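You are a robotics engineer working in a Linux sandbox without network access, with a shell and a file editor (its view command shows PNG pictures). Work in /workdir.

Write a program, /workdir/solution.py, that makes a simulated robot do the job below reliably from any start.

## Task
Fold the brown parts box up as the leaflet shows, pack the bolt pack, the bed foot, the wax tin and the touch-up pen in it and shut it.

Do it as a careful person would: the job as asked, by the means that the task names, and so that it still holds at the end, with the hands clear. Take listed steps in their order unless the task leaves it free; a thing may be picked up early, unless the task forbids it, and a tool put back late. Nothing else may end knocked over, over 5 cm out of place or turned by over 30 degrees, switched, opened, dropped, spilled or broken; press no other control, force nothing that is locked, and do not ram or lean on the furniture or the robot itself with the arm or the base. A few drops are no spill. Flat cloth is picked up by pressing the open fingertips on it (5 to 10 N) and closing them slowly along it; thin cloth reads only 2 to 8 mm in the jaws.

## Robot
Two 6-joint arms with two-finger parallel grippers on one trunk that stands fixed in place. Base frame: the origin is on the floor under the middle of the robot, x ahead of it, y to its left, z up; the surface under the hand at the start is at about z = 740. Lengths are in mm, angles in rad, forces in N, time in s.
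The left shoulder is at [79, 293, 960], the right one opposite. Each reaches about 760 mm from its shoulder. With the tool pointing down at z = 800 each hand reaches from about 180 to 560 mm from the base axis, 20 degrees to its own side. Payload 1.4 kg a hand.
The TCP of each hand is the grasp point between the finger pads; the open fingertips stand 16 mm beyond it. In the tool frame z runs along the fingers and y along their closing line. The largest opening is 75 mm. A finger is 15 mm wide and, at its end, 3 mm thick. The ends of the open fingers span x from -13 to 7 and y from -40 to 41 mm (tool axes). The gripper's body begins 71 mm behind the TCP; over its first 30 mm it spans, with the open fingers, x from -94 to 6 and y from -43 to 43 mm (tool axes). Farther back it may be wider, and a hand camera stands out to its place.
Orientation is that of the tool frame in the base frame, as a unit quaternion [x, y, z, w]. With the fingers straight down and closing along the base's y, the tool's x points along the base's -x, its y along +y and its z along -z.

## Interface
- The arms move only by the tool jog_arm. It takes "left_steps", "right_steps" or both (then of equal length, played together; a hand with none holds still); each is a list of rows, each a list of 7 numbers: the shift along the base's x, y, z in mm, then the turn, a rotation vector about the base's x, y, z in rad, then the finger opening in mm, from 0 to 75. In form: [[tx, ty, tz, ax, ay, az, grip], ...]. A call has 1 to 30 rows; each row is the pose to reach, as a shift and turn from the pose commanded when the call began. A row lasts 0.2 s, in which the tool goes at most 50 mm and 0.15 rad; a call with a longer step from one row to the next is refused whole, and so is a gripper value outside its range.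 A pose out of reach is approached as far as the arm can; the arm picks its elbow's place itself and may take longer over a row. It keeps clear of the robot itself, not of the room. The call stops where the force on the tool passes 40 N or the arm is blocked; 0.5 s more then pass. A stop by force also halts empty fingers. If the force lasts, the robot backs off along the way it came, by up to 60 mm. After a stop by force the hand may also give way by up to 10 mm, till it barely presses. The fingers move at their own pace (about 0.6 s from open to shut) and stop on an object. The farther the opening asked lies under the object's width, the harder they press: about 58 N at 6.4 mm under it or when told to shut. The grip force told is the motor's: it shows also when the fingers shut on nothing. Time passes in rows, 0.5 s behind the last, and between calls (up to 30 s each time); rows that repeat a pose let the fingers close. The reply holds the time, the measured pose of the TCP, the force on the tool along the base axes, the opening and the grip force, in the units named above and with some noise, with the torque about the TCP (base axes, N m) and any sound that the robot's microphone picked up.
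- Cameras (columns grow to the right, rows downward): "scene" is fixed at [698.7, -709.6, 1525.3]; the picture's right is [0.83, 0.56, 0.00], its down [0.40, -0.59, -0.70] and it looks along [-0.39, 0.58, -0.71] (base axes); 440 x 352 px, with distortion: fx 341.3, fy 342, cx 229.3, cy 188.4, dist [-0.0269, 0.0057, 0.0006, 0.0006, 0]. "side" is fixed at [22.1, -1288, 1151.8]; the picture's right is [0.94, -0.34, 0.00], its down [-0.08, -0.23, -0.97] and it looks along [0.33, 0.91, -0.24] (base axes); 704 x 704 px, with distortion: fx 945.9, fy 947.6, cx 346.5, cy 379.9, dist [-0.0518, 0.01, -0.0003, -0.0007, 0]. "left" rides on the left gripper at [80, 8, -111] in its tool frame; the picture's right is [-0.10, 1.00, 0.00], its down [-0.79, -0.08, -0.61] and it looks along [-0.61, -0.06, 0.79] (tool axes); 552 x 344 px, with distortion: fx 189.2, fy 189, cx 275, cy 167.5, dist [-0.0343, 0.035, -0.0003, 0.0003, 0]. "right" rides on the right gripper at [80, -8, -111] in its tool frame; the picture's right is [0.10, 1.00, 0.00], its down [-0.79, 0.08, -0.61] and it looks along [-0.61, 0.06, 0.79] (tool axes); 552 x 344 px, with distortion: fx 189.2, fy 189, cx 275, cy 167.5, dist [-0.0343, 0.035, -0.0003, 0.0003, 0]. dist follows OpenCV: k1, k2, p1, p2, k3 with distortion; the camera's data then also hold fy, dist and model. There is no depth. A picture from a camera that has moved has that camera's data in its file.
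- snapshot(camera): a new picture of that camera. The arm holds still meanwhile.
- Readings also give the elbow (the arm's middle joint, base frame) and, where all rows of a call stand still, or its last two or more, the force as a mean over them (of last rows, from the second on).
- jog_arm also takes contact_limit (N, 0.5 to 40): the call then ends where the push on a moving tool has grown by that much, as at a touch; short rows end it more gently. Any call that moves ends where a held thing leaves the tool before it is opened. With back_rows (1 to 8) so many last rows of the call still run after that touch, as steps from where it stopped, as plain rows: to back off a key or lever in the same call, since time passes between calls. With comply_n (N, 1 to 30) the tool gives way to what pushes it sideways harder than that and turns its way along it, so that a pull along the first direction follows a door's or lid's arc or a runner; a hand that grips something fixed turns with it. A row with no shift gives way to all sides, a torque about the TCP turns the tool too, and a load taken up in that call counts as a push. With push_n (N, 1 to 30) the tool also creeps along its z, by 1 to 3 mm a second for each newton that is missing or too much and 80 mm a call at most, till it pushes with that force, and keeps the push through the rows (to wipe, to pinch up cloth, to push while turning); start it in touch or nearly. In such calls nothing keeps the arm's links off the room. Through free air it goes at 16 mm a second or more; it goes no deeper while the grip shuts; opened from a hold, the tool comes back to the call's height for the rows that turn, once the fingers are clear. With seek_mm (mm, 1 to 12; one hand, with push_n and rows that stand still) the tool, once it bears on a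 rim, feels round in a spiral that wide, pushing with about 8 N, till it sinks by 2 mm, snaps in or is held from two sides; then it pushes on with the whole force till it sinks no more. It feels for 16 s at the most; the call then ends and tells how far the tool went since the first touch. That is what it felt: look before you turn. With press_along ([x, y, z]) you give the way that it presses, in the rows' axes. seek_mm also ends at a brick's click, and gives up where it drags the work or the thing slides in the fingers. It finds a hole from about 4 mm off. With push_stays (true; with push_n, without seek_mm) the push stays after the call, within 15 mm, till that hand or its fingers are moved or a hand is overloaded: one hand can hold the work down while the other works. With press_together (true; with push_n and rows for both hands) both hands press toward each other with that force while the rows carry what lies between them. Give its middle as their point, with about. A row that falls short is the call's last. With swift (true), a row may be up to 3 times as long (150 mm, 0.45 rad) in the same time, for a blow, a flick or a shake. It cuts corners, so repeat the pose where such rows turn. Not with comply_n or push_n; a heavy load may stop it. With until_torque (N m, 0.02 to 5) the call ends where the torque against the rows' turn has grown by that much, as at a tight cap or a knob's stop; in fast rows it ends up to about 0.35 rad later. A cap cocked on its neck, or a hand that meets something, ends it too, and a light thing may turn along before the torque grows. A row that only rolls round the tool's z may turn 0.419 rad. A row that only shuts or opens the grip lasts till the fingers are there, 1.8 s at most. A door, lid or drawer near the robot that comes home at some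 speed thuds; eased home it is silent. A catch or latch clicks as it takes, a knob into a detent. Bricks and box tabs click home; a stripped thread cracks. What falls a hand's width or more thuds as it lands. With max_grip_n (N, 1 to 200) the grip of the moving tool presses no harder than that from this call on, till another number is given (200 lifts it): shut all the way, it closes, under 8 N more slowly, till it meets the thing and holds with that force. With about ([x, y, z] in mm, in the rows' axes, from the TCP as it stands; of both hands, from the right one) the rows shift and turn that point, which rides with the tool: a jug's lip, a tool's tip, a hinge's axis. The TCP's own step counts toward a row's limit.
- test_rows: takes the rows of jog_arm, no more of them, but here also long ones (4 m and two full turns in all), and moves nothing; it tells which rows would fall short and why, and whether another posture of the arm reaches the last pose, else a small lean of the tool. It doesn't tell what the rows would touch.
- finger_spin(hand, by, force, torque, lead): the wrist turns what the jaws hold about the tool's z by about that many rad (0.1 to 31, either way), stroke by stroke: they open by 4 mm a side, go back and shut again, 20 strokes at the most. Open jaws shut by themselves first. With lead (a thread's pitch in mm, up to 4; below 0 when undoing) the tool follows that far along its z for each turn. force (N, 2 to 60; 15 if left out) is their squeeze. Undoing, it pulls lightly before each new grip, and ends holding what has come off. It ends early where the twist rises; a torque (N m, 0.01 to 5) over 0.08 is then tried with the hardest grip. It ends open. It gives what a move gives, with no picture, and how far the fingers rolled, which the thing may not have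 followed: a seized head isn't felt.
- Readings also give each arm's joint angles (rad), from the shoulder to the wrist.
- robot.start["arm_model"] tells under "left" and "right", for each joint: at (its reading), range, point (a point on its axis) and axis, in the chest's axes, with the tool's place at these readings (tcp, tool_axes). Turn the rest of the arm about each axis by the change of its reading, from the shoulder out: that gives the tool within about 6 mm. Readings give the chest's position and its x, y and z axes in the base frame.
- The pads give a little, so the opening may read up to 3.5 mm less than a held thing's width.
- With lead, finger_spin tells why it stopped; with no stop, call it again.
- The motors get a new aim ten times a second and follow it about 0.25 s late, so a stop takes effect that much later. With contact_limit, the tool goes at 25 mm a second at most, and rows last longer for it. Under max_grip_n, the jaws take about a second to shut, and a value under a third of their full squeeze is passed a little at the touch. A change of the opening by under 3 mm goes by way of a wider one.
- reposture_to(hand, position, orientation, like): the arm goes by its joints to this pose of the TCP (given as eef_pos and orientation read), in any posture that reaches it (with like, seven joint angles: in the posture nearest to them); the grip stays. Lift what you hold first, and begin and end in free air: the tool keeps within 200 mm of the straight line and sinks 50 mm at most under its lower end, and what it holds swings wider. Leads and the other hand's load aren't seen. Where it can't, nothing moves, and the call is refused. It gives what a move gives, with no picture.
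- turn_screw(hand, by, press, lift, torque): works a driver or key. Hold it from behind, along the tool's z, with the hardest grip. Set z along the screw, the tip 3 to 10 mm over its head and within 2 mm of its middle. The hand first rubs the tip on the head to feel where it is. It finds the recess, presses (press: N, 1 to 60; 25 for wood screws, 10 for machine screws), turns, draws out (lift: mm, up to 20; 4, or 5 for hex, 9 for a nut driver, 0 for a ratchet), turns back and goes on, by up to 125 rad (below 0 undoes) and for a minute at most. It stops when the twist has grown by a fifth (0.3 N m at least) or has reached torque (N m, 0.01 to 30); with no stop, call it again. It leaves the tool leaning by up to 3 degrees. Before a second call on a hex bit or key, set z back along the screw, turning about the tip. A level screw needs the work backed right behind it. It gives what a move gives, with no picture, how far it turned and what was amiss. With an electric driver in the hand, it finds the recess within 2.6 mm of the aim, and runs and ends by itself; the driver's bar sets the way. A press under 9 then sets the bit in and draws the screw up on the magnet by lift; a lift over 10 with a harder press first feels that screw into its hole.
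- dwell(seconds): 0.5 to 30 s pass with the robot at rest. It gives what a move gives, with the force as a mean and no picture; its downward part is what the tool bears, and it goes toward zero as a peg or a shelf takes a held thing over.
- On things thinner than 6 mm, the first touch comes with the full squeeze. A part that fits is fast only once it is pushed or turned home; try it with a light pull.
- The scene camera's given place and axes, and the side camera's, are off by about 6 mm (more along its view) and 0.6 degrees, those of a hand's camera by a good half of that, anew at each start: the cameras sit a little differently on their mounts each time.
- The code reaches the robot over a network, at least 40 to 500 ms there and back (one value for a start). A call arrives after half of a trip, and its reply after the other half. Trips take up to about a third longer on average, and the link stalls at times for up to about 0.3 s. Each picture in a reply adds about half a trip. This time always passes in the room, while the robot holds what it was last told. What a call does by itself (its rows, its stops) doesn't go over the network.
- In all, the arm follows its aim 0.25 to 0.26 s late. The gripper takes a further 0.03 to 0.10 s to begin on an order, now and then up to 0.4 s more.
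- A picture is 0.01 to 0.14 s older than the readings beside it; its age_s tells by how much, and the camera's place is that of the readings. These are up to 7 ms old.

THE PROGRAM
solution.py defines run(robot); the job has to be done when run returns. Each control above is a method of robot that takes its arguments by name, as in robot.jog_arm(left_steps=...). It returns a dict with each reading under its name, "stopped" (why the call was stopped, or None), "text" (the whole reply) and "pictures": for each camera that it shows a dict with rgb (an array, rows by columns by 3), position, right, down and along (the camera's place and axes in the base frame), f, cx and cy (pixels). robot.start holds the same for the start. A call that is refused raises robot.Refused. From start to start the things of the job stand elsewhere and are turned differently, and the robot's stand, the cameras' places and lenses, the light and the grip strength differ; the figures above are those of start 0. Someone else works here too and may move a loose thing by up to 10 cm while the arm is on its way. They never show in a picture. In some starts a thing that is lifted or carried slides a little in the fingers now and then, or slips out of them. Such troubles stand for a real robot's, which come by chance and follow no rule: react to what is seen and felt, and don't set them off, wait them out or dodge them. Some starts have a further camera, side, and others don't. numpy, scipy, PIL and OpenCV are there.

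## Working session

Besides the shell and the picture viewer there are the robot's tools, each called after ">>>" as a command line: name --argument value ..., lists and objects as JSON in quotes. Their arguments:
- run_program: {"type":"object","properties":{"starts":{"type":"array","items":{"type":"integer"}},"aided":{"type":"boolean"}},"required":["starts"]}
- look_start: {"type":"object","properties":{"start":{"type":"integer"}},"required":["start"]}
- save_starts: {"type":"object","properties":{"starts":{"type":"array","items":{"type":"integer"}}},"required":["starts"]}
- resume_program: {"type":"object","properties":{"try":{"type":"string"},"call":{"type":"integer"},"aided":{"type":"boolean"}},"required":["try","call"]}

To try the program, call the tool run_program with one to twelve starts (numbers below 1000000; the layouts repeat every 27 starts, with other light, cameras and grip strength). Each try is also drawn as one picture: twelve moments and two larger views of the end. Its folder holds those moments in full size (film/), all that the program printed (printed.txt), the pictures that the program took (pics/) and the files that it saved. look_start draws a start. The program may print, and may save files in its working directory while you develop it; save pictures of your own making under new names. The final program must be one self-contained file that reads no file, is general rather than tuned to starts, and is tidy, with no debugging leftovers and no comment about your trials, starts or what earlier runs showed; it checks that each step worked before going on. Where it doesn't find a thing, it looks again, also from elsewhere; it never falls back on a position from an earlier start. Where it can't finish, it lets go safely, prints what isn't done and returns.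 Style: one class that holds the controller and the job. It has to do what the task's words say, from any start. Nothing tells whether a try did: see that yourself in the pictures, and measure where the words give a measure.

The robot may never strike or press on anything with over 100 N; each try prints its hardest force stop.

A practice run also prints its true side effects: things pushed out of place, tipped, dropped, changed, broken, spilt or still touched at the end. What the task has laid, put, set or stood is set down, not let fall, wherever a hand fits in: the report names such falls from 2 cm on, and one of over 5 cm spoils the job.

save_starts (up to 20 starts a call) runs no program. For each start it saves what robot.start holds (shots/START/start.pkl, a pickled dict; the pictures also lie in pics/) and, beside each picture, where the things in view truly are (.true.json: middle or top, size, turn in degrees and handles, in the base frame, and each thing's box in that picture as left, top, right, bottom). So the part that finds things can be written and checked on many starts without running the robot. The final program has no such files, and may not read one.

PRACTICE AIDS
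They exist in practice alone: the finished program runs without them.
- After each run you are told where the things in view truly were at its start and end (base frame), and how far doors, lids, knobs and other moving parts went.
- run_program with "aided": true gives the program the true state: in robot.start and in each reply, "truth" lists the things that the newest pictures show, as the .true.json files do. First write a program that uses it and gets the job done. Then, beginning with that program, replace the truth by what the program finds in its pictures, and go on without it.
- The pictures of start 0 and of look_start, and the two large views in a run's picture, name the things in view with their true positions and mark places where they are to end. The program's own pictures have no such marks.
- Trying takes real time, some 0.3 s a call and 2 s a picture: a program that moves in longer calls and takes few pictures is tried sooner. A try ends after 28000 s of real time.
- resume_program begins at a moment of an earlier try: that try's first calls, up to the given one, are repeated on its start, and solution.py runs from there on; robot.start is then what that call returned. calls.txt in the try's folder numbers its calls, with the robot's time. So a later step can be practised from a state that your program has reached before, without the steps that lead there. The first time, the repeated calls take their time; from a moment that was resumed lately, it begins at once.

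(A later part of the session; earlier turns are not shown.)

```bash
cd /workdir && cat src/view.py src/core.py src/s1_find.py
```

```text
def nudged(T, step):
    """T moved in its own frame by a turn (degrees) and a shift (mm)."""
    return T @ frame(rotv(np.radians(step[:3])), step[3:6])


def along_line(corners, step):
    """Points spread over a chain of edges, and the direction of the edge at each."""
    points, ways = [], []
    for a, b in zip(corners, corners[1:]):
        count = int(round(np.linalg.norm(b - a) / step))
        points += [a + (b - a) * (i + 0.5) / count for i in range(count)]
        ways += [unit(b - a)] * count
    return np.reshape(points, (-1, 3)), np.reshape(ways, (-1, 3))


class View:
    """A picture together with its camera."""

    def __init__(self, picture):
        self.rgb = cv2.GaussianBlur(np.asarray(picture["rgb"], np.float32), (0, 0), 0.7)
        self.log = np.log(self.rgb + 6)
        warmth = self.log[..., 0] - self.log[..., 2]
        self.traits = np.dstack([np.clip(np.minimum(warmth, 2 - warmth), 0, 0.8), self.log.mean(2)])
        self.hidden = np.zeros(warmth.shape, np.uint8)
        self.camera = self.tool = None
        axes = np.array([picture["right"], picture["down"], picture["along"]]).T
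        self.pose = frame(Rot.from_matrix(axes).as_matrix(), picture["position"])
        self.focal = np.array([picture["f"], picture.get("fy", picture["f"])])
        self.centre = np.array([picture["cx"], picture["cy"]])
        self.dist = np.array(picture.get("dist", [0] * 5), float)

    def project(self, points, pose=None):
        p = apply(inv(self.pose if pose is None else pose), points)
        depth = np.maximum(p[..., 2], 1e-3)
        x, y = np.clip(p[..., 0] / depth, -5, 5), np.clip(p[..., 1] / depth, -5, 5)
        k1, k2, p1, p2, k3 = self.dist
        r = x * x + y * y
        radial = 1 + r * (k1 + r * (k2 + r * k3))
        return self.centre + self.focal * np.stack([x * radial + 2 * p1 * x * y + p2 * (r + 2 * x * x),
                                                    y * radial + p1 * (r + 2 * y * y) + 2 * p2 * x * y], -1)

    def rays(self, pixels):
        flat = (np.reshape(pixels, (-1, 1, 2)) - self.centre) / self.focal
        flat = cv2.undistortPoints(flat, np.eye(3), self.dist)[:, 0]
        return np.c_[flat, np.ones(len(flat))] @ self.pose[:3, :3].T

    def on_level(self, pixels, z):
        """Where the rays of these pixels meet a level plane."""
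        rays = self.rays(pixels)
        return self.pose[:3, 3] + rays * (z - self.pose[2, 3]) / np.minimum(rays[:, 2:], -1e-3)

    def shows(self, pixels, margin=3):
        return ((pixels >= margin) & (pixels < np.array(self.rgb.shape[1::-1]) - 1 - margin)).all(-1)

    @staticmethod
    def sample(image, pixels):
        pixels = np.clip(pixels, -1e3, 1e4).astype(np.float32)
        return cv2.remap(image, pixels[..., 0], pixels[..., 1], cv2.INTER_LINEAR, borderMode=cv2.BORDER_REPLICATE)

    def hide_balls(self, balls):
        depth = apply(inv(self.pose), balls[:, :3])[:, 2]
        balls, depth = balls[depth > 40], depth[depth > 40]
        for pixel, radius in zip(self.project(balls[:, :3]), self.focal[0] * (balls[:, 3] + 8) / depth + 3):
            if abs(pixel).max() < 2000:
                cv2.circle(self.hidden, tuple(int(c) for c in pixel), int(radius), 255, -1)

    def hide_fingers(self, mount, opening):
        mask = np.zeros_like(self.hidden)
        body = [(7, y, z) for y in (-58, 58) for z in (-62, -100)] + [(-60, y, -110) for y in (-60, 60)]
        cv2.fillConvexPoly(mask, cv2.convexHull(self.project(np.array(body), mount).astype(np.int32)), 255)
        for side in (1, -1):
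            root = (np.array([(-40, 0, -70), (6, 26, -72), (6, 28, -57)]) + (0, opening / 2, 0)) * (1, side, 1)
            outline = self.project(np.vstack([finger_outline(side, opening), root]), mount)
            cv2.fillPoly(mask, [outline.round().astype(np.int32)], 255)
        self.hidden |= cv2.dilate(mask, np.ones((9, 9), np.uint8))

    def across(self, points, ways, inner, reach, pose=None):
        """Lines of pixels across edges, from the side of the inner points outwards: pixels, normals, offsets."""
        pixels = self.project(points, pose)
        normals = unit(self.project(points + ways, pose) - pixels + 1e-9)[:, ::-1] * (1, -1)
        normals *= np.where(((self.project(inner, pose) - pixels) * normals).sum(1) > 0, -1, 1)[:, None]
        offsets = np.arange(-reach, reach + 0.01, 0.25)
        return pixels[:, None] + offsets[:, None] * normals[:, None], normals, offsets


def finger_outline(side, opening):
    """The edge of a finger as its own hand's camera sees it, in the tool's frame."""
    corners = [(6, 24.7, -52), (6, 9.6, -16), (6, 6.7, -6), (6, 3, 15.6), (6, 0, 15.6), (-3, 0, 15.6),
               (-10.3, 0, 8), (-18.3, 0, -2), (-37.4, 0, -32)]
    return (np.array(corners) + (0, opening / 2, 0)) * (1, side, 1)


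def camera_mount(view, nominal, opening):
    """The hand camera's true pose in the tool's frame, from where the fingers show in its picture."""
    parts = [along_line(finger_outline(side, opening), 1.5) for side in (1, -1)]
    points, ways = (np.vstack(both) for both in zip(*parts))
    side = np.sign(points[:, 1:2])
    inner = points + np.where(points[:, :1] > 5.9, -side * Y - 0.3 * Z, side * Y)
    step = np.zeros(6)
    for reach in (12, 7, 4, 3, 3):
        lines, normals, _ = view.across(points, ways, inner, reach, nudged(nominal, step))
        profile = view.sample(view.rgb, lines).mean(2)
        rise = profile[:, 8:] - profile[:, :-8]
        found, ok = lines[np.arange(len(lines)), rise.argmax(1) + 4], rise.max(1) > 14

        def misfit(step):
            off = ((view.project(points, nudged(nominal, step)) - found) * normals).sum(1)[ok]
            return np.r_[soften(off, max(0.5, reach / 6)), step / [0.2, 0.2, 0.2, 2, 2, 3.6]]
        step = least_squares(misfit, step).x
    return nudged(nominal, step)


def soften(misfit, scale):
    """Residuals whose squares grow ever more slowly beyond a scale."""
    return np.sign(misfit) * scale * np.sqrt(np.log1p((misfit / scale) ** 2))


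class Failed(Exception):
    """A step did not work."""


class Job:
    """The controller and the job."""
    FLAWS = {"left": slice(0, 18), "right": slice(18, 36), "scene": slice(36, 42), "side": slice(42, 48)}

    def __init__(self, robot):
        self.robot, self.reply = robot, robot.start
        self.arm = {h: Arm(robot.start["arm_model"][h], np.array([0, 0, 960.0])) for h in HANDS}
        self.aim = {h: self.read(h) for h in HANDS}
        self.grip = {h: self.opening(h) for h in HANDS}
        self.fixed = [camera for camera in ("scene", "side") if camera in robot.start["pictures"]]
        self.flaws, self.flaws_known = np.zeros(48), np.eye(48)
        self.mount = {}
        for h in HANDS:
            view = View(robot.start["pictures"][h])
            self.mount[h] = camera_mount(view, inv(self.read(h)) @ view.pose, self.opening(h))
        self.box, self.angles = None, dict.fromkeys(PANELS, 0.0)
        self.items = {}

    # Readings

    def read(self, h):
        return frame(Rot.from_quat(self.reply[h + "_orientation"]).as_matrix(), self.reply[h + "_eef_pos"])

    def opening(self, h):
        return self.reply[h + "_opening"]

    def corrected(self, h, T, sign=1):
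        """The true pose that goes with a reading, or with sign -1 the reading that goes with a true pose."""
        return twisted(proper(T), sign * self.arm[h].flaws(T) @ self.flaws[self.FLAWS[h]])

    def at(self, h):
        return self.corrected(h, self.read(h))

    def maps(self, box=None, **angles):
        return fold(self.box if box is None else box, {**self.angles, **angles})

    # Seeing

    def look(self, *cameras):
        views = []
        for camera in cameras:
            view = View(self.robot.snapshot(camera=camera)["pictures"][camera])
            view.camera = camera
            if camera in HANDS:
                view.tool = self.read(camera)
                view.flaws = self.arm[camera].flaws(view.tool)
            else:
                view.tool = view.pose
                view.flaws = np.kron(np.eye(2), view.pose[:3, :3]) * (5, 5, 10, 0.5, 0.5, 0.5)
            view.pose = self.camera_pose(view, self.flaws)
            for h in HANDS:
                if h == camera:
                    view.hide_fingers(self.mount[h], self.opening(h))
                else:
                    view.hide_balls(self.arm[h].balls(self.at(h), self.opening(h)))
            views.append(view)
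        return views

    def camera_pose(self, view, flaws, play=0):
        pose = twisted(view.tool, view.flaws @ flaws[self.FLAWS[view.camera]] + play)
        return pose @ self.mount.get(view.camera, np.eye(4))

    def fit(self, views, shift=8, turn=3, lift=0, learn=False, **loose):
        """Fit the box to pictures; the arguments tell how far its place and each crease's angle may be off.

        Gives, for each panel, how many of its edge points were in sight and how many of them were found.
        """
        names, box, angles = list(loose), self.box, dict(self.angles)
        spread = np.r_[shift, shift, lift + 0.3, lift / 3 + 0.1, lift / 2 + 0.1, turn, list(loose.values())]
        own = 48 + len(spread)
        play = [np.repeat([0.8, 0.15], 3) * (1 if view.camera in HANDS else 0.1) for view in views]
        prior = np.eye(own + 6 * len(views))
        prior[:48, :48] = self.flaws_known
        x = np.zeros(len(prior))

        def state(x):
            step = x[48:own] * spread
            return twisted(box, step[:6]), {**angles, **{n: angles[n] + d for n, d in zip(names, step[6:])}}

        def camera(x, i):
            return self.camera_pose(views[i], self.flaws + x[:48], x[own + 6 * i:own + 6 * i + 6] * play[i])
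        steps = 0.01 * np.eye(len(x))
        start = placed(fold(box, angles), RIM_PANEL, RIM)
        doubt = np.sqrt(sum((((placed(fold(*state(steps[k])), RIM_PANEL, RIM) - start) * 100) ** 2).sum(1)
                            for k in range(48, own)) + (100 if learn else 9))
        for share in (2, 1.5, 1.1, 0.8, 0.5, 0.3, 0.2, 0.1, 0.1):
            maps = fold(*state(x))
            varied = {k: fold(*state(x + steps[k])) for k in range(48, own)}
            rows, misses, weights, scales, panels = [], [], [], [], []
            for i, view in enumerate(views):
                pose = camera(x, i)
                index, flat, found, normals, weight = card_edges(view, pose, maps, np.maximum(share * doubt, 3))
                points = placed(maps, RIM_PANEL[index], flat)
                pixels = view.project(points, pose)
                J = np.zeros((len(index), len(x)))
                for k, other in varied.items():
                    J[:, k] = ((view.project(placed(other, RIM_PANEL[index], flat), pose) - pixels) * normals).sum(1)
                for k in [*range(48)[self.FLAWS[view.camera]], *range(own + 6 * i, own + 6 * i + 6)]:
                    J[:, k] = ((view.project(points, camera(x + steps[k], i)) - pixels) * normals).sum(1)
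                pixel = np.linalg.norm(points - pose[:3, 3], axis=1) / view.focal[0]
                noise = np.hypot(0.7, 0.6 / pixel)
                rows.append(100 * J / noise[:, None])
                misses.append(((found - pixels) * normals).sum(1) / noise)
                scales.append(np.maximum(share * doubt[index] / pixel / noise / 5, 0.8))
                weights.append(weight)
                panels.append(RIM_PANEL[index])
            J, miss, weight, scale, panel = map(np.concatenate, (rows, misses, weights, scales, panels))
            step = np.zeros(len(x))
            for widen in (4, 2, 1, 1, 1):
                trust = weight ** 2 / (1 + ((miss - J @ step) / (widen * scale)) ** 2) ** 2 / scale
                known = prior + J.T @ (trust[:, None] * J)
                step = np.linalg.solve(known, J.T @ (trust * miss) - prior @ x)
            x += step
        self.box, self.angles = state(x)
        for i, view in enumerate(views):
            view.pose = camera(x, i)
        if learn:
            self.flaws, self.flaws_known = self.flaws + x[:48], np.linalg.inv(np.linalg.inv(known)[:48, :48])
        good = (weight > 0) & (abs(miss - J @ step) < 2)
        return {name: (int((panel == i).sum()), int(good[panel == i].sum())) for i, name in enumerate(PANELS)}

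    # Moving

    def move(self, paths, grip=None, speed=20, spin=0.1, hold=0, **options):
        """Lead each hand through its list of true poses, all lists in step. Gives whether nothing stopped them."""
        paths = {h: [self.corrected(h, T, -1) for T in np.reshape(paths.get(h, []), (-1, 4, 4))] or [self.aim[h]]
                 for h in HANDS}
        grips = {h: np.atleast_1d((grip or {}).get(h, self.grip[h])) for h in paths}
        rows, last = [], {h: self.aim[h] for h in paths}
        for k in range(max(map(len, paths.values()))):
            goal = {h: path[min(k, len(path) - 1)] for h, path in paths.items()}
            self.grip.update({h: float(grips[h][min(k, len(grips[h]) - 1)]) for h in paths})
            ways = [np.linalg.norm(twist_to(last[h], goal[h]).reshape(2, 3), axis=1) for h in paths]
            count = int(np.max(np.array(ways) / (speed, np.degrees(spin)))) + 1
            rows += [{h: (blend(last[h], goal[h], (i + 1) / count), self.grip[h]) for h in paths} for i in range(count)]
            last = goal
        rows += rows[-1:] * hold
        self.heard = ""
        for i in range(0, len(rows), 30):
            batch = rows[i:i + 30]
            steps = {h + "_steps": [self.row(h, *row[h]) for row in batch] for h in paths}
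            self.reply = self.robot.jog_arm(**steps, **options)
            self.heard += self.reply["text"]
            for h in paths:
                short = self.reply["stopped"] or h + " hand out of reach" in self.reply["text"]
                self.aim[h] = self.read(h) if short else batch[-1][h][0]
            if self.reply["stopped"] or "out of reach" in self.reply["text"]:
                return False
        return True

    def row(self, h, T, grip):
        twist = twist_to(self.aim[h], T)
        return [*map(float, twist[:3]), *map(float, np.radians(twist[3:])), grip]

    def fingers(self, h, opening):
        self.move({h: []}, {h: opening})
        return self.opening(h)

    def settle(self, h, goal, within=1.5, tries=3):
        """Work the friction's lag out of a hand that is in free air."""
        for _ in range(tries):
            miss = twist_to(self.at(h), proper(goal))
            if np.linalg.norm(miss[:3]) < within or np.linalg.norm(miss[:3]) > 15:
                break
            self.move({h: twisted(self.corrected(h, self.aim[h]), 0.8 * miss)}, speed=3)

    def room(self, h, T, opening, maps, other):
        """How much more clearance than it needs a hand's arm has at a pose."""
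        reach = self.arm[h].solve(T)[1]
        if reach < 0.02:
            return 1000 * (reach - 0.02)
        balls = self.arm[h].balls(T, opening)
        rooms = [stand_gap(balls) - 8, np.min(balls[:, 2] - balls[:, 3]) - TABLE - 10, gap(balls, other) - 30]
        rooms += [gap(balls, np.array([[*place[:2], TABLE, 50]])) for place in self.items.values()]
        if maps:
            near = balls[np.linalg.norm(balls[:, :3] - self.box[:3, 3], axis=1) < 450]
            rooms += [panel_gap(near, maps[name], name).min() - 12 for name in PANELS if len(near)]
        return min(rooms)

    def travel(self, h, goal, opening=None):
        """Take a hand through free air to a pose, by a way that is clear of everything known."""
        arm, o = self.arm[h], other_hand(h)
        opening = self.grip[h] if opening is None else opening
        other = np.vstack([self.arm[o].balls(T, self.opening(o)) for T in (self.at(o), self.aim[o])])
        maps, wide = None if self.box is None else self.maps(), max(opening, self.opening(h))
        ends = [self.corrected(h, self.aim[h]), proper(goal)]
        (first, _), (last, reach) = (arm.solve(T) for T in ends)
        if reach < 0.005:
            raise Failed(f"the {h} hand cannot reach far enough")
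        slack = [min(0, self.room(h, T, wide, maps, other)) - 1 for T in ends]

        def poses(vias):
            stops = [first, *vias, last]
            return [arm.chain(a + (b - a) * s)[2] for a, b in zip(stops, stops[1:])
                    for s in np.linspace(0, 1, int(abs(b - a).max() / 0.06) + 2)[1:]]

        def clear(path):
            for T in path[len(path) // 2::4] + path:
                allowed = min([0] + [s for s, end in zip(slack, ends) if np.linalg.norm(twist_to(T, end)) < 35])
                if self.room(h, T, wide, maps, other) < allowed:
                    return False
            return True

        def ways():
            yield []
            chance = np.random.default_rng(0)
            for size in np.linspace(30, 200, 250):
                vias = []
                for share in sorted(chance.choice([0, 0.3, 0.5, 0.7, 1], chance.integers(1, 4), replace=False)):
                    T = arm.chain(first + share * (last - first))[2]
                    wander = chance.normal(size=6) * size * (0.4, 0.4, 0.3, 0.1, 0.1, 0.1)
                    vias.append(arm.solve(twisted(shifted(T, size * (0.6 * Z - 0.3 * T[:3, 2])), wander)))
                if all(reach > 0.05 for _, reach in vias):
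                    yield [q for q, _ in vias]
        for vias in ways():
            path = poses(vias)
            if clear(path):
                if not self.move({h: path[:-1] + [goal]}, {h: opening}, speed=45, spin=0.14):
                    raise Failed(f"the {h} hand was stopped on its way")
                return
        raise Failed(f"the {h} hand found no clear way")

    # Finding the blank

    def guess_blank(self, views):
        """Match the flat blank's outline with what is card-coloured on the table."""
        cell = 5
        grid = np.stack(np.meshgrid(np.arange(0, 950, cell), np.arange(-750, 750, cell), [TABLE], indexing="ij"), -1)
        grid, votes = grid[:, :, 0], 0
        for view in views:
            pixels = view.project(grid)
            seen = view.shows(pixels) & (view.sample(view.hidden, pixels) == 0)
            warmth = view.sample(view.traits, pixels)[..., 0]
            middle = seen & (abs(grid[..., 0] - 500) < 150)
            if middle.sum() > 100:
                votes = votes + seen * np.where(warmth > np.percentile(warmth[middle], 30) + 0.28, 1.0, -1.0)
        best = (-np.inf, None)
        for yaw in range(0, 360, 3):
            shape = np.zeros((165, 165), np.uint8)
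            for _, _, _, outline in PANELS.values():
                corners = (outline @ rot(Z, yaw)[:2, :2].T)[:, ::-1] / cell + 82
                cv2.fillConvexPoly(shape, (16 * corners).astype(np.int32), 1, shift=4)
            pattern = 2.0 * shape - cv2.dilate(shape, np.ones((11, 11), np.uint8))
            score = cv2.filter2D(votes, -1, pattern, borderType=cv2.BORDER_CONSTANT)
            if score.max() > best[0]:
                best = score.max(), frame(rot(Z, yaw), grid.reshape(-1, 3)[score.argmax()])
        self.box = best[1] if best[1][0, 0] > 0 else best[1] * (-1, 1, 1, 1)

    def gaze(self, h, lean, camera, target, distance=170):
        """A pose to look at a place on the table from; y counts towards the hand's own side."""
        own = (1, 1 if h == "left" else -1, 1)
        return tool(np.multiply([*lean, -1], own), np.multiply([*camera, 0], own),
                    np.multiply([*target, TABLE], own), (-10, 0, distance))

    def rest(self, h):
        self.travel(h, self.gaze(h, (0.15, -0.5), (-1, 1), (400, 130), 250), 75)

    def survey(self):
        """Find the blank, and learn from pictures of it how far the arms and cameras are off."""
        views = self.look(*self.fixed, *HANDS)
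        for h in sorted(HANDS, key=lambda h: abs(self.at(h)[1, 3])):
            self.rest(h)
        for h in HANDS:
            for pose in (((0, -0.8), (0, 1), (380, -20)), ((0.6, -0.6), (0.5, 1), (500, 20)),
                         ((0.1, -0.1), (-1, 0.3), (370, 110)), ((0.7, -0.2), (-1, -0.6), (460, 90))):
                self.travel(h, self.gaze(h, *pose))
                views += self.look(h)
            self.rest(h)
        views += self.look(*self.fixed, *HANDS)
        self.guess_blank(views)
        self.fit(views, learn=True)
```

```bash
cd /workdir && cat src/s2_fold.py src/dev.py x8.py
```

```text
    # Folding a panel with one hand

    def astride(self, name, style, roll, out=0, up=0, back=0, box=None):
        """A pose with a finger to either side of a panel's crease, rolled about the crease.

        The style holds the hand, the side of its camera, its lean along the crease and its place along it.
        The fingertips stand out and up from the crease in the rolled axes, and back from it on the parent panel.
        """
        _, camera, lean, along = style
        parent, point, way, _ = PANELS[name]
        axis = np.cross(way, Z)
        R = rot(axis, roll)
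        tips = point + along * axis - back * way + R @ (out * way + (up + 7 * abs(sind(lean))) * Z)
        return self.maps(box)[parent] @ tool(R @ (axis * sind(lean) - Z * cosd(lean)), camera * axis, tips, (-1, 0, 16))

    def loaded(self, h, T, place, force, moment=(0, 0, 0)):
        """What to command for a hand at T to push at a place in the room."""
        return self.arm[h].loaded(T, apply(inv(T), place), force, moment)

    def crease(self, name, along=0):
        """A point of a panel's crease, the axis that folds it and the way in which it lies when flat."""
        parent, point, way, _ = PANELS[name]
        T = self.maps()[parent]
        return apply(T, point + along * np.cross(way, Z)), np.cross(T[:3, :3] @ way, T[:3, 2]), T[:3, :3] @ way

    def margin(self, h, T, opening, maps, force, touched=(), other=None):
        """The least margin of an arm that stands at a pose and pushes with a force, only its fingers near the card."""
        arm = self.arm[h]
        reach = 200 * (arm.solve(T)[1] - 0.07)
        if reach < 0:
            return reach - 100
        balls, pressed = arm.balls(T, opening), arm.loaded(T, (0, 0, 16), force)
        bulk, aimed = balls[balls[:, 3] > 5], arm.balls(pressed, opening)
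        margins = [reach, 200 * (arm.solve(pressed)[1] - 0.06), np.min(bulk[:, 2] - bulk[:, 3]) - TABLE - 5,
                   stand_gap(balls) - 8, stand_gap(aimed) - 4]
        if other is not None:
            margins += [gap(balls, other[0]) - 20, gap(aimed, other[1]) - 30]
        if min(margins) >= 0:
            margins += [panel_gap(bulk, maps[name], name).min() - 7 for name in PANELS if name not in touched]
        return min(margins)

    def workable(self, *stand):
        return self.margin(*stand) >= 0

    def stance(self, h, liked, stands):
        """The orientation nearest to a liked one in which a hand has room in all the stands that a task needs."""
        o = other_hand(h)
        other = [self.arm[o].balls(T, self.opening(o)) for T in (self.at(o), self.aim[o])]
        best = (-np.inf, None)
        for turn in TURNS:
            R, cost, least = rot(X, turn[0]) @ rot(Y, turn[1]) @ liked @ rot(Z, turn[2]), turn[3] / 6, 15
            if least - cost < best[0]:
                break
            for stand in stands(R):
                least = min(least, self.margin(h, *stand, other))
                if least < 0 or least - cost < best[0]:
                    break
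            else:
                best = least - cost, R
        if best[1] is None:
            raise Failed(f"the {h} hand has no room")
        self.pr('stance',h,f'{best[0]:.0f}','z',fmt(best[1][:,2],1),'cam',fmt(best[1][:,0],1))
        return best[1]

    def best_style(self, name, hands, fits, low, high):
        """The style in which a hand can roll about a crease farthest, and the ends of that roll."""
        options = []
        for style in product(hands, (1, -1), (0, -15, 15, -30, 30, -45, 45), PLACES.get(name, (0, -45, 45))):
            ends = [list(takewhile(lambda roll: fits(style, roll), rolls))
                    for rolls in (np.linspace(10, low, 5), np.linspace(10, high, 9))]
            if all(ends):
                lo, hi = ends[0][-1], ends[1][-1]
                options.append((hi - 2 * lo - abs(style[2]) / 6 - abs(style[3]) / 30, style, lo, hi))
        if not options:
            raise Failed(f"no hand can reach the {name}")
        return max(options)[1:]

    def pry(self, name, hands):
        """Pin the card at a crease with one finger, catch the panel's edge with the other and roll it up."""
        width, start = WIDTH[name], max(self.angles[name], 0)
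        flat, depth, span = start < 5, width * sind(start), width * cosd(start)
        back = 4 if flat else 10
        wide, tilt = min(back + span + 14, 75), -np.degrees(3.2 / (back + span))

        def fits(style, roll):
            T = self.astride(name, style, roll, span / 2, 1.5)
            return (self.workable(style[0], T, span + 10, self.maps(**{name: start + roll}), -PRESS * Z, [name])
                    and self.arm[style[0]].solve(withdrawn(T, 70))[1] > 0.06)

        def pose(roll, opening, behind, press=0, twist=0, drag=0.28):
            T = self.astride(name, style, roll, opening / 2, 1.5, behind)
            return self.loaded(h, T, point - behind * way, -press * (Z + drag * way), twist * axis)
        style, lo, top = self.best_style(name, hands, fits, tilt, 33 if flat else 45)
        self.pr('pry',name,style,lo,top)
        h, (point, axis, way) = style[0], self.crease(name, style[3])
        first = wide - span - 7
        self.travel(h, withdrawn(pose(tilt, wide, first), 35 + depth), wide)
        self.move({h: withdrawn(pose(tilt, wide, first), 8)}, speed=12)
        self.settle(h, withdrawn(pose(tilt, wide, first), 8), 1)
        self.move({h: pose(tilt, wide, first, PRESS, -0.4 * wide * PRESS, 0)}, speed=8)
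        self.move({h: pose(tilt, span + back, back, PRESS, -0.4 * span * PRESS)}, {h: span + back - 2}, hold=1)
        rolls = np.r_[tilt + 3, tilt + 6, np.linspace(tilt + 9, top, 7)]
        behind = back - 3.2 * np.minimum(np.arange(len(rolls)) // 2 + 1, 2 if flat else 4)
        self.move({h: [pose(roll, span + b, b, PRESS * (1 - roll / 120), CREASE * min((roll - tilt) / 15, 1))
                       for roll, b in zip(rolls, behind)]}, {h: span + behind - 2}, speed=45, spin=0.145)
        self.snap(h); self.st(f'rolled',h)
        self.move({h: pose(top - 10, span + 14, 0, 4)}, {h: wide}, hold=1)
        self.move({h: [pose(15, wide, 2), withdrawn(pose(15, wide, 2), 65)]})

    def around(self, name, style, roll):
        """The open fingers' pose around a panel, their opening, and how far up it their tips will hold it."""
        width, skew = WIDTH[name], roll + 90 - self.angles[name]
        inner, outer = min(20 * sind(skew), width * sind(skew)) - 12, max(width * sind(skew), 0) + 12
        up = max(width * cosd(skew) - 26, (3 - outer * sind(roll)) / cosd(roll))
        return self.astride(name, style, roll, (inner + outer) / 2, up), outer - inner, width * (1 - cosd(skew)) + up

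    def can_pinch(self, name, style, roll):
        T, opening, _ = self.around(name, style, roll)
        return all(self.workable(style[0], withdrawn(T, by), opening, self.maps(), -Z, [name]) for by in (0, 55))

    def pinch(self, name, style, roll):
        """Pinch a panel that stands up a little, which turns it into line with the fingers."""
        h = style[0]
        T, opening, held = self.around(name, style, roll)
        self.travel(h, withdrawn(T, 55), opening)
        self.move({h: T}, speed=12)
        self.settle(h, T)
        self.move({h: self.astride(name, style, roll, 0, held)}, {h: 0}, speed=6, hold=2)
        self.snap(h); self.st('pinched',h)
        return held

    def bend(self, name, hands, goal=140):
        """Turn a panel far over its crease, since it will spring back."""
        def fits(style, roll):
            T = self.astride(name, style, roll, 0, WIDTH[name] - 26)
            return (self.workable(style[0], T, 3, self.maps(**{name: roll + 90}), -8 * Z, [name])
                    and (roll > 0 or self.can_pinch(name, style, roll)))
        style, lo, hi = self.best_style(name, hands, fits, np.clip(self.angles[name] - 90, -30, -10), goal - 90)
        self.pr('bend',name,style,lo,hi)
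        h, (point, axis, _) = style[0], self.crease(name, style[3])
        held = self.pinch(name, style, lo)
        self.move({h: [self.loaded(h, self.astride(name, style, roll, 0, held), point, -3 * Z, CREASE * axis)
                       for roll in np.linspace(lo + 10, hi, 12)]})
        self.snap(h); self.st('bent',h)
        rest = max(SET * (hi + 90) - 90, lo)
        self.move({h: [self.astride(name, style, roll, 0, held) for roll in np.linspace(hi, rest, 10)]})
        self.move({h: withdrawn(self.astride(name, style, rest, 0, held), 3)}, {h: 30}, hold=1)
        self.move({h: withdrawn(self.astride(name, style, rest, 0, held), 50)})

    def pin(self, h, spot, lean=(0, -0.5), camera=(-1, 0), press=20):
        """Hold the box down with a fingertip."""
        place, maps = apply(self.box, (*spot, 5)), self.maps()
        R = self.stance(h, self.fingertip(h, place, lean, camera)[:3, :3], lambda R: [
            (tip_at(R, place), 0, maps, -press * Z, ()), (withdrawn(tip_at(R, place), 70), 0, maps, -Z, ())])
        T = tip_at(R, place)
        self.travel(h, withdrawn(T, 70), 0)
        self.move({h: withdrawn(T, 5)})
        self.move({h: [self.arm[h].loaded(T, (0, 0, 16), -f * Z) for f in np.linspace(2, press, 5)]}, speed=12)

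    def unpin(self, h):
        T = self.at(h)
        self.move({h: [T, withdrawn(T, 80)]})

    def touching(self, name, R, spot, angles, opening=0):
        """The pose, turned as R, in which the fingers touch a panel from outside with their tip over a spot of it."""
        panel = self.maps(**angles)[name]
        balls = hand_balls(opening)
        T = tip_at(R, apply(panel, (*spot, -50)))
        for _ in range(6):
            T = shifted(T, panel[:3, 2] * panel_gap(np.c_[apply(T, balls[:, :3]), balls[:, 3]], panel, name).min())
        return T

    def fingertip(self, h, place, lean=(0.25, -0.3), camera=(-1, 0.6)):
        """A pose with the shut fingers' tip at a place; y counts towards the hand's own side."""
        own = (1, 1 if h == "left" else -1, 1)
        return tool(np.multiply([*lean, -1], own), np.multiply([*camera, 0], own), place)

    def slide(self, goal, spots):
        """Push the box over the table with a fingertip of each hand pressed on it."""
        turns = {}

        def tips(box, back=0):
            return {h: withdrawn(tip_at(R, apply(box, (*spots[h], 4))), back) for h, R in turns.items()}

        def pressed(poses, drag):
            return {h: self.arm[h].loaded(T, (0, 0, 16), drag.get(h, 0) - 8 * Z) for h, T in poses.items()}
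        for h, spot in spots.items():
            turns[h] = self.stance(h, self.fingertip(h, Z)[:3, :3], lambda R: (
                (withdrawn(tip_at(R, apply(box, (*spot, 4))), back), 0, self.maps(box), -8 * Z, ())
                for box in (self.box, goal) for back in (0, 60)))
            self.travel(h, tips(self.box, 60)[h], 0)
        self.move(tips(self.box, 6))
        first, last = tips(self.box), tips(goal)
        self.move(pressed(first, {}), speed=6)
        grips = {h: apply(inv(self.box) @ self.at(h), (0, 0, 16)) for h in spots}
        drag = {h: last[h][:3, 3] - first[h][:3, 3] for h in spots}
        drag = {h: 3 * d / (np.linalg.norm(d) + 3) for h, d in drag.items()}
        path = [pressed(tips(blend(self.box, goal, s)), drag) for s in np.linspace(0.1, 1, 10)]
        self.move({h: [poses[h] for poses in path] for h in spots}, speed=15)
        for _ in range(4):
            miss = {h: (apply(goal, grips[h]) - apply(self.at(h), (0, 0, 16))) * (1, 1, 0) for h in spots}
            if max(map(np.linalg.norm, miss.values())) < 4:
                break
            self.move({h: shifted(self.corrected(h, self.aim[h]), miss[h]) for h in spots}, speed=5)
        self.move({h: shifted(self.at(h), 3 * Z) for h in spots})
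        self.box = goal
        self.move(tips(goal, 60))

    def turn_ear(self, name, h, goal=160):
        """Pinch an ear from above and turn it in, while the other hand pins the box."""
        side, point, way, _ = PANELS[name]
        up, o, start = PANELS[side][2], other_hand(h), self.angles[name]
        other = [self.arm[o].balls(T, self.opening(o)) for T in (self.at(o), self.aim[o])]

        def maps(angle, first=False):
            return self.maps(**{side: max(self.angles[side], 78) if first else 85, name: angle})

        def fits(grasp, angle, first=False):
            m = maps(angle, first)
            return all(self.workable(h, withdrawn(m[name] @ grasp, by), 30 * first, m, -Z, [name], other)
                       for by in ((0, 40) if first else (0,)))
        options = []
        for camera, lean in product((1, -1), (0, -10, -20, -30, 10)):
            grasp = tool(way * sind(lean) - up * cosd(lean), camera * way, point + 28 * way)
            lo = next((a for a in start + np.arange(0, 26, 5) if fits(grasp, a, True)), None)
            if lo is not None:
                hi = max(takewhile(lambda a: fits(grasp, a), np.linspace(lo, goal, 17)), default=lo)
                options.append((hi - lo / 2 - abs(lean) / 10, camera, lean, lo, hi, grasp))
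        if not options:
            raise Failed(f"the {h} hand cannot reach the {name}")
        *_, lo, hi, grasp = max(options)
        self.pr('ear',name,max(options)[1:5])
        T = maps(lo, True)[name] @ grasp
        self.travel(h, withdrawn(T, 40), 30 + lo - start)
        self.move({h: T}, speed=12)
        self.settle(h, T)
        self.fingers(h, 0)
        self.snap(h); self.st('pinched',h)
        axis = self.crease(name)[1]
        self.move({h: [self.arm[h].loaded(maps(a)[name] @ grasp, (0, 0, 0), -2 * Z, 100 * axis)
                       for a in np.linspace(lo + 8, hi, 20)]}, spin=0.145)
        self.snap(h); self.st('turned',h)
        self.move({h: [maps(a)[name] @ grasp for a in np.linspace(hi, SET * hi, 10)]}, spin=0.145)
        self.fingers(h, 24)
        self.move({h: withdrawn(maps(SET * hi)[name] @ grasp, 45)})

    def sharpen(self, name, hands, goal=168):
        """Press a standing panel nearly flat on its parent with one finger, while the other pins the parent."""
        width, start = WIDTH[name], self.angles[name]
        back, reach = min(width + 12, 66 - width * cosd(start)), width - 11
        top = np.degrees(np.arcsin(reach / back))

        def fits(style, roll):
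            T = self.astride(name, style, roll, back / 2, 1.5, back)
            return (self.workable(style[0], T, back, self.maps(), -PRESS * Z, [name])
                    and self.arm[style[0]].solve(withdrawn(T, 70))[1] > 0.06)

        def pose(roll, opening, press=0, twist=0, behind=back):
            T = self.astride(name, style, roll, opening / 2, 1.5, behind)
            return self.loaded(h, T, point - behind * way, -press * Z, twist * axis)
        style, lo, hi = self.best_style(name, hands, fits, 0, top)
        self.pr('sharpen',name,style,lo,hi)
        h, (point, axis, way) = style[0], self.crease(name, style[3])
        self.travel(h, withdrawn(pose(0, 75), 65), 75)
        self.move({h: withdrawn(pose(0, 75), 8)}, speed=12)
        self.settle(h, withdrawn(pose(0, 75), 8), 1)
        self.move({h: pose(0, 75, PRESS)}, speed=8)
        steps = [(roll, back * cosd(roll) + 2) for roll in (0, 0.6 * top, top)]
        for angle in np.linspace(90 + top, goal, 5)[1:]:
            x, z = back + reach * cosd(angle), reach * sind(angle)
            steps.append((np.degrees(np.arctan2(z, x)), np.hypot(x, z)))
        for roll, opening in steps:
            self.move({h: pose(roll, opening, PRESS)}, {h: opening})
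            self.snap(h); self.st(f'sh {roll:.0f} {opening:.0f}',h)
        self.move({h: withdrawn(pose(10, 75, behind=back - 3), 6)}, {h: 75}, speed=12)
        self.move({h: withdrawn(pose(5, 75, behind=back - 3), 65)})

    def lift_front(self, h):
        """Lead the front wall up by the inner wall that hangs on it, while the other hand pins the base."""
        style, lo, _ = self.best_style("inner", [h], lambda style, roll: self.can_pinch("inner", style, roll), -45, 15)
        self.pr('front',style,lo)
        held = self.pinch("inner", style, lo)
        grasp = inv(self.maps(inner=lo + 90)["inner"]) @ self.astride("inner", style, lo, 0, held)

        def pose(front, curl, push=0):
            maps = self.maps(front=front, top=curl / 2, inner=curl / 2)
            return self.arm[h].loaded(maps["inner"] @ grasp, (0, 0, 8), push * maps["front"][:3, 2])
        self.move({h: [pose(92 * s, (1 - s) * (lo + 90) + 15 * s, 3 * s) for s in np.linspace(0.1, 1, 14)]})
        self.snap(h); self.st('lifted',h)
        self.move({h: [pose(front, 15) for front in np.linspace(90, 50, 6)]})
        self.fingers(h, 30)
        self.move({h: withdrawn(pose(50, 15), 50)})

    def roll_over(self, h):
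        """Roll the inner wall over the front ears with one finger and squeeze it home against the other."""
        def pose(front, curl, lean, opening, push=0):
            maps = self.maps(front=front, top=curl / 2, inner=curl / 2)
            R = self.box[:3, :3] @ rot(X, lean)
            T = tool(-R[:, 2], -R[:, 0], apply(maps["inner"], (0, -187, 0)) - opening / 2 * R[:, 1])
            return self.arm[h].loaded(T, (0, 0, 16), push * maps["inner"][:3, 2])
        front, curl = self.angles["front"], self.angles["top"] + self.angles["inner"]
        self.travel(h, shifted(pose(front, curl, 48, 58), self.box[:3, :3] @ (0, -35, 5)), 58)
        steps = [(front, curl, 48, 58, 0), (75, 30, 48, 58, 3), (88, 55, 48, 58, 4), (90, 75, 38, 54, 4), (90, 95, 26, 49, 4),
                 (90, 115, 14, 42, 4), (90, 135, 4, 34, 4), (90, 155, 0, 24, 4), (90, 175, 0, 13, 3), (90, 180, 0, 5, 3)]
        for step in steps:
            self.move({h: pose(*step)}, {h: step[3]}, speed=10)
            self.snap(h); self.st(f'ro {step[:2]}',h)
        self.fingers(h, 35)
        self.move({h: withdrawn(pose(90, 180, 0, 10), 60)})

import pickle, glob, time, traceback
np.set_printoptions(suppress=True,precision=1,linewidth=200,legacy='1.25')
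NAMES={'front wall':'front','wall top':'top','inner wall':'inner','back wall':'back','lid':'lid','lid flap':'flap'}
for _w,_m in (('left','-'),('right','+')): NAMES.update({_w+' side':'side'+_m,_w+' front ear':'front ear'+_m,_w+' back ear':'back ear'+_m,_w+' lid wing':'wing'+_m})
def ab(n): return n.replace('front ear','fe').replace('back ear','be').replace('side','s').replace('wing','w')
def fmt(v,d=0): return ','.join(f'{round(x,d)+0.:.{d}f}' for x in np.ravel(v))
class Spy:
    def __init__(s,robot):
        s.r=robot; s.start=robot.start; s.Refused=robot.Refused; s.n=0; s.log=[]; s.truth={}; s.age={}; s.f=open('log.txt','w'); s.note(robot.start); s.moved=0; s.bad=0
    def pr(s,*a): print(*a,file=s.f); s.f.flush()
    def note(s,r):
        for t in r.get('truth') or []: s.truth[t['name']]=t; s.age[t['name']]=s.n
    def __getattr__(s,name):
        def call(**kw):
            r=getattr(s.r,name)(**kw); s.n+=1; s.note(r)
            if name=='jog_arm':
                s.moved=s.n
                extra=[l for l in r['text'].split('\n') if not l.startswith(('left_','right_','chest','time_s','left joints','right joints','stops so far'))]
                if extra: s.pr('  !!',s.n,[x.replace('hand out of reach, approached as far as the arm can','OOR')[:130] for x in extra])
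            s.log.append(dict(n=s.n,name=name,kw=kw,r={k:v for k,v in r.items() if k!='pictures'}))
            return r
        return call
class Dev(Job):
    def pr(s,*a): s.robot.pr(*a)
    def tparts(s):
        flip=s.box is not None and np.linalg.det(s.box)<0; o={}
        for n,t in s.robot.truth.items():
            if n[16:] in NAMES and s.robot.age[n]>=s.robot.moved:
                k=NAMES[n[16:]]; o[k.translate(str.maketrans('+-','-+')) if flip else k]=t
        return o
    def tang(s): return {k:t['now'] for k,t in s.tparts().items()}
    def tbox(s):
        b=s.robot.truth['brown parts box']; P=s.tparts(); flip=s.box is not None and np.linalg.det(s.box)<0
        a=[(0,0,1.5)];w=[b['centre']]
        for k,t in P.items():
            if PANELS[k][0]=='base':
                u=np.cross(PANELS[k][2],Z)*(-1 if flip else 1)
                for d in (-60,60): a.append(PANELS[k][1]+d*u); w.append(np.array(t['pivot'])+d*np.array(t['axis']))
        S=np.diag([-1. if flip else 1,1,1])
        if len(a)<3: return frame(rot(Z,b['yaw'])@S,[*b['centre'][:2],740])
        a=np.array(a)@S;w=np.array(w);R=Rot.align_vectors(w-w.mean(0),a-a.mean(0))[0].as_matrix()
        return frame(R@S,w.mean(0)-R@a.mean(0))
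    def st(s,tag,h=None,pt=(0,0,16)):
        o=f'{s.robot.n} {tag}'
        if h: o+=f' {h[0]} tip {fmt(apply(inv(s.box)@s.at(h),pt))} g {s.opening(h)}/{s.reply[h+"_grip_force"]:.0f}'
        if s.robot.truth:
            o+=f' | dB {fmt(twist_to(s.box,s.tbox())[[0,1,2,5]])} '+' '.join(f'{ab(k)}={v:.0f}' for k,v in sorted(s.tang().items()) if abs(v-s.shown.get(k,0))>1.4 and not s.shown.update({k:v}))
        s.pr(o)
    shown={}; pics=[]
    def look(s,*cams):
        V=[]
        for c in cams: V+=super().look(c); V[-1].n=s.robot.n
        return V
    def snap(s,*cams):
        for v in s.look(*cams): s.draw(v,False)
    def draw(s,v,model=True):
        im=v.rgb.astype(np.uint8).copy()
        if model:
            maps=s.maps(); i,flat,found,n,w=card_edges(v,v.pose,maps,np.full(len(RIM),3.))
            for u,ww in zip(v.project(placed(maps,RIM_PANEL[i],flat)),w): cv2.circle(im,tuple(u.round().astype(int).tolist()),1 if v.camera in HANDS else 0,(0,255,0) if ww>.7 else (0,0,255) if ww else (255,0,0),-1)
        if v.camera not in HANDS and s.box is not None:
            c=v.project(apply(s.box,[0,40,30])); k=np.linalg.norm(v.pose[:3,3]-s.box[:3,3])/v.focal[0]/1.0
            im=cv2.warpAffine(im,np.array([[k,0,276-k*c[0]],[0,k,172-k*c[1]]]),(552,344),flags=cv2.INTER_CUBIC)
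        cv2.imwrite(f'ov_{v.n:04d}.jpg',cv2.putText(im,f'{v.n} {v.camera}',(5,20),0,.6,(255,0,0),2)[...,::-1],[1,93])
    def fit(s,views,**kw):
        b0,a0=s.box,dict(s.angles); t=time.time()
        pickle.dump(dict(state=s.state(),kw=kw,views=[{**{k:x for k,x in v.__dict__.items() if k not in('log','traits')},'rgb':v.rgb.round().astype(np.uint8)} for v in views],tang=s.tang(),tbox=s.tbox() if s.robot.truth else None),open(f'fit_{s.robot.n:04d}.pkl','wb')) if SAVEFIT else 0
        r=super().fit(views,**kw); T=s.tang()
        o=f'{s.robot.n} fit {sum(x[1] for x in r.values())}/{sum(x[0] for x in r.values())} box {fmt(s.box[:3,3])},{np.degrees(np.arctan2(s.box[1,0],s.box[0,0])):.0f} moved {fmt(twist_to(b0,s.box)[[0,1,5]])}'
        if s.robot.truth: o+=f' err {fmt(twist_to(s.box,s.tbox()))}'
        s.pr(o,*[f'{ab(k)}={s.angles[k]:.0f}'+(f'({T[k]:.0f})' if k in T else '') for k in kw if k in PANELS])
        for v in views: s.draw(v)
        return r
    def state(s): return {k:v for k,v in s.__dict__.items() if k not in('robot','arm')}
    def mark(s,tag=''):
        pickle.dump(s.state(),open(f'mark_{s.robot.moved}.pkl','wb')); tag and s.pr(f'== {tag} MARK {s.robot.moved} t={s.reply["time_s"]:.0f}')
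    def cheat(s):
        s.box=s.tbox(); s.angles.update(s.tang())
SAVEFIT=True
def run(robot):
    spy=Spy(robot)
    if 'RESUME' in globals():
        j=Dev.__new__(Dev); j.__dict__.update(pickle.load(open(glob.glob(f'/workdir/runs/{RESUME[0]:03d}_*')[0]+f'/mark_{RESUME[1]}.pkl','rb'))); j.robot=spy; j.arm={h:Arm(j.model[h],np.array([0,0,960.])) for h in HANDS}; spy.n=spy.moved=RESUME[1]; spy.note(robot.start)
    else: j=Dev(spy); j.model=robot.start['arm_model']
    try: main(j)
    except Exception: spy.pr('\n'.join(l[:150] for l in traceback.format_exc().split('\n') if l.strip(' ~^'))[-600:])
    pickle.dump(spy.log,open('log.pkl','wb'))
def chk(j,h,tag='off'):
    j.snap(h); j.st(f'[mark {j.robot.moved}]'); j.cheat(); j.mark()
RESUME=(36,263)
def main(j):
    j.pin('left',(-10,260),press=12)
    for name in ('front ear+','front ear-'): j.turn_ear(name,'right'); chk(j,'right')
    j.unpin('left')
    j.pin('right',(0,-180),press=12)
    for name in ('back ear+','back ear-'): j.turn_ear(name,'left'); chk(j,'left')
    j.unpin('right'); j.travel('left',j.fingertip('left',(330,300,860)),0)
    for k in range(4):
        j.pry('inner',['right']); chk(j,'right')
        if j.angles['inner']+j.angles['top']>14: break
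    j.pin('left',(0,30),(0,-.7),press=18); j.mark('pinned')
    j.lift_front('right'); chk(j,'right')
    j.roll_over('right'); j.unpin('left'); chk(j,'right')
```

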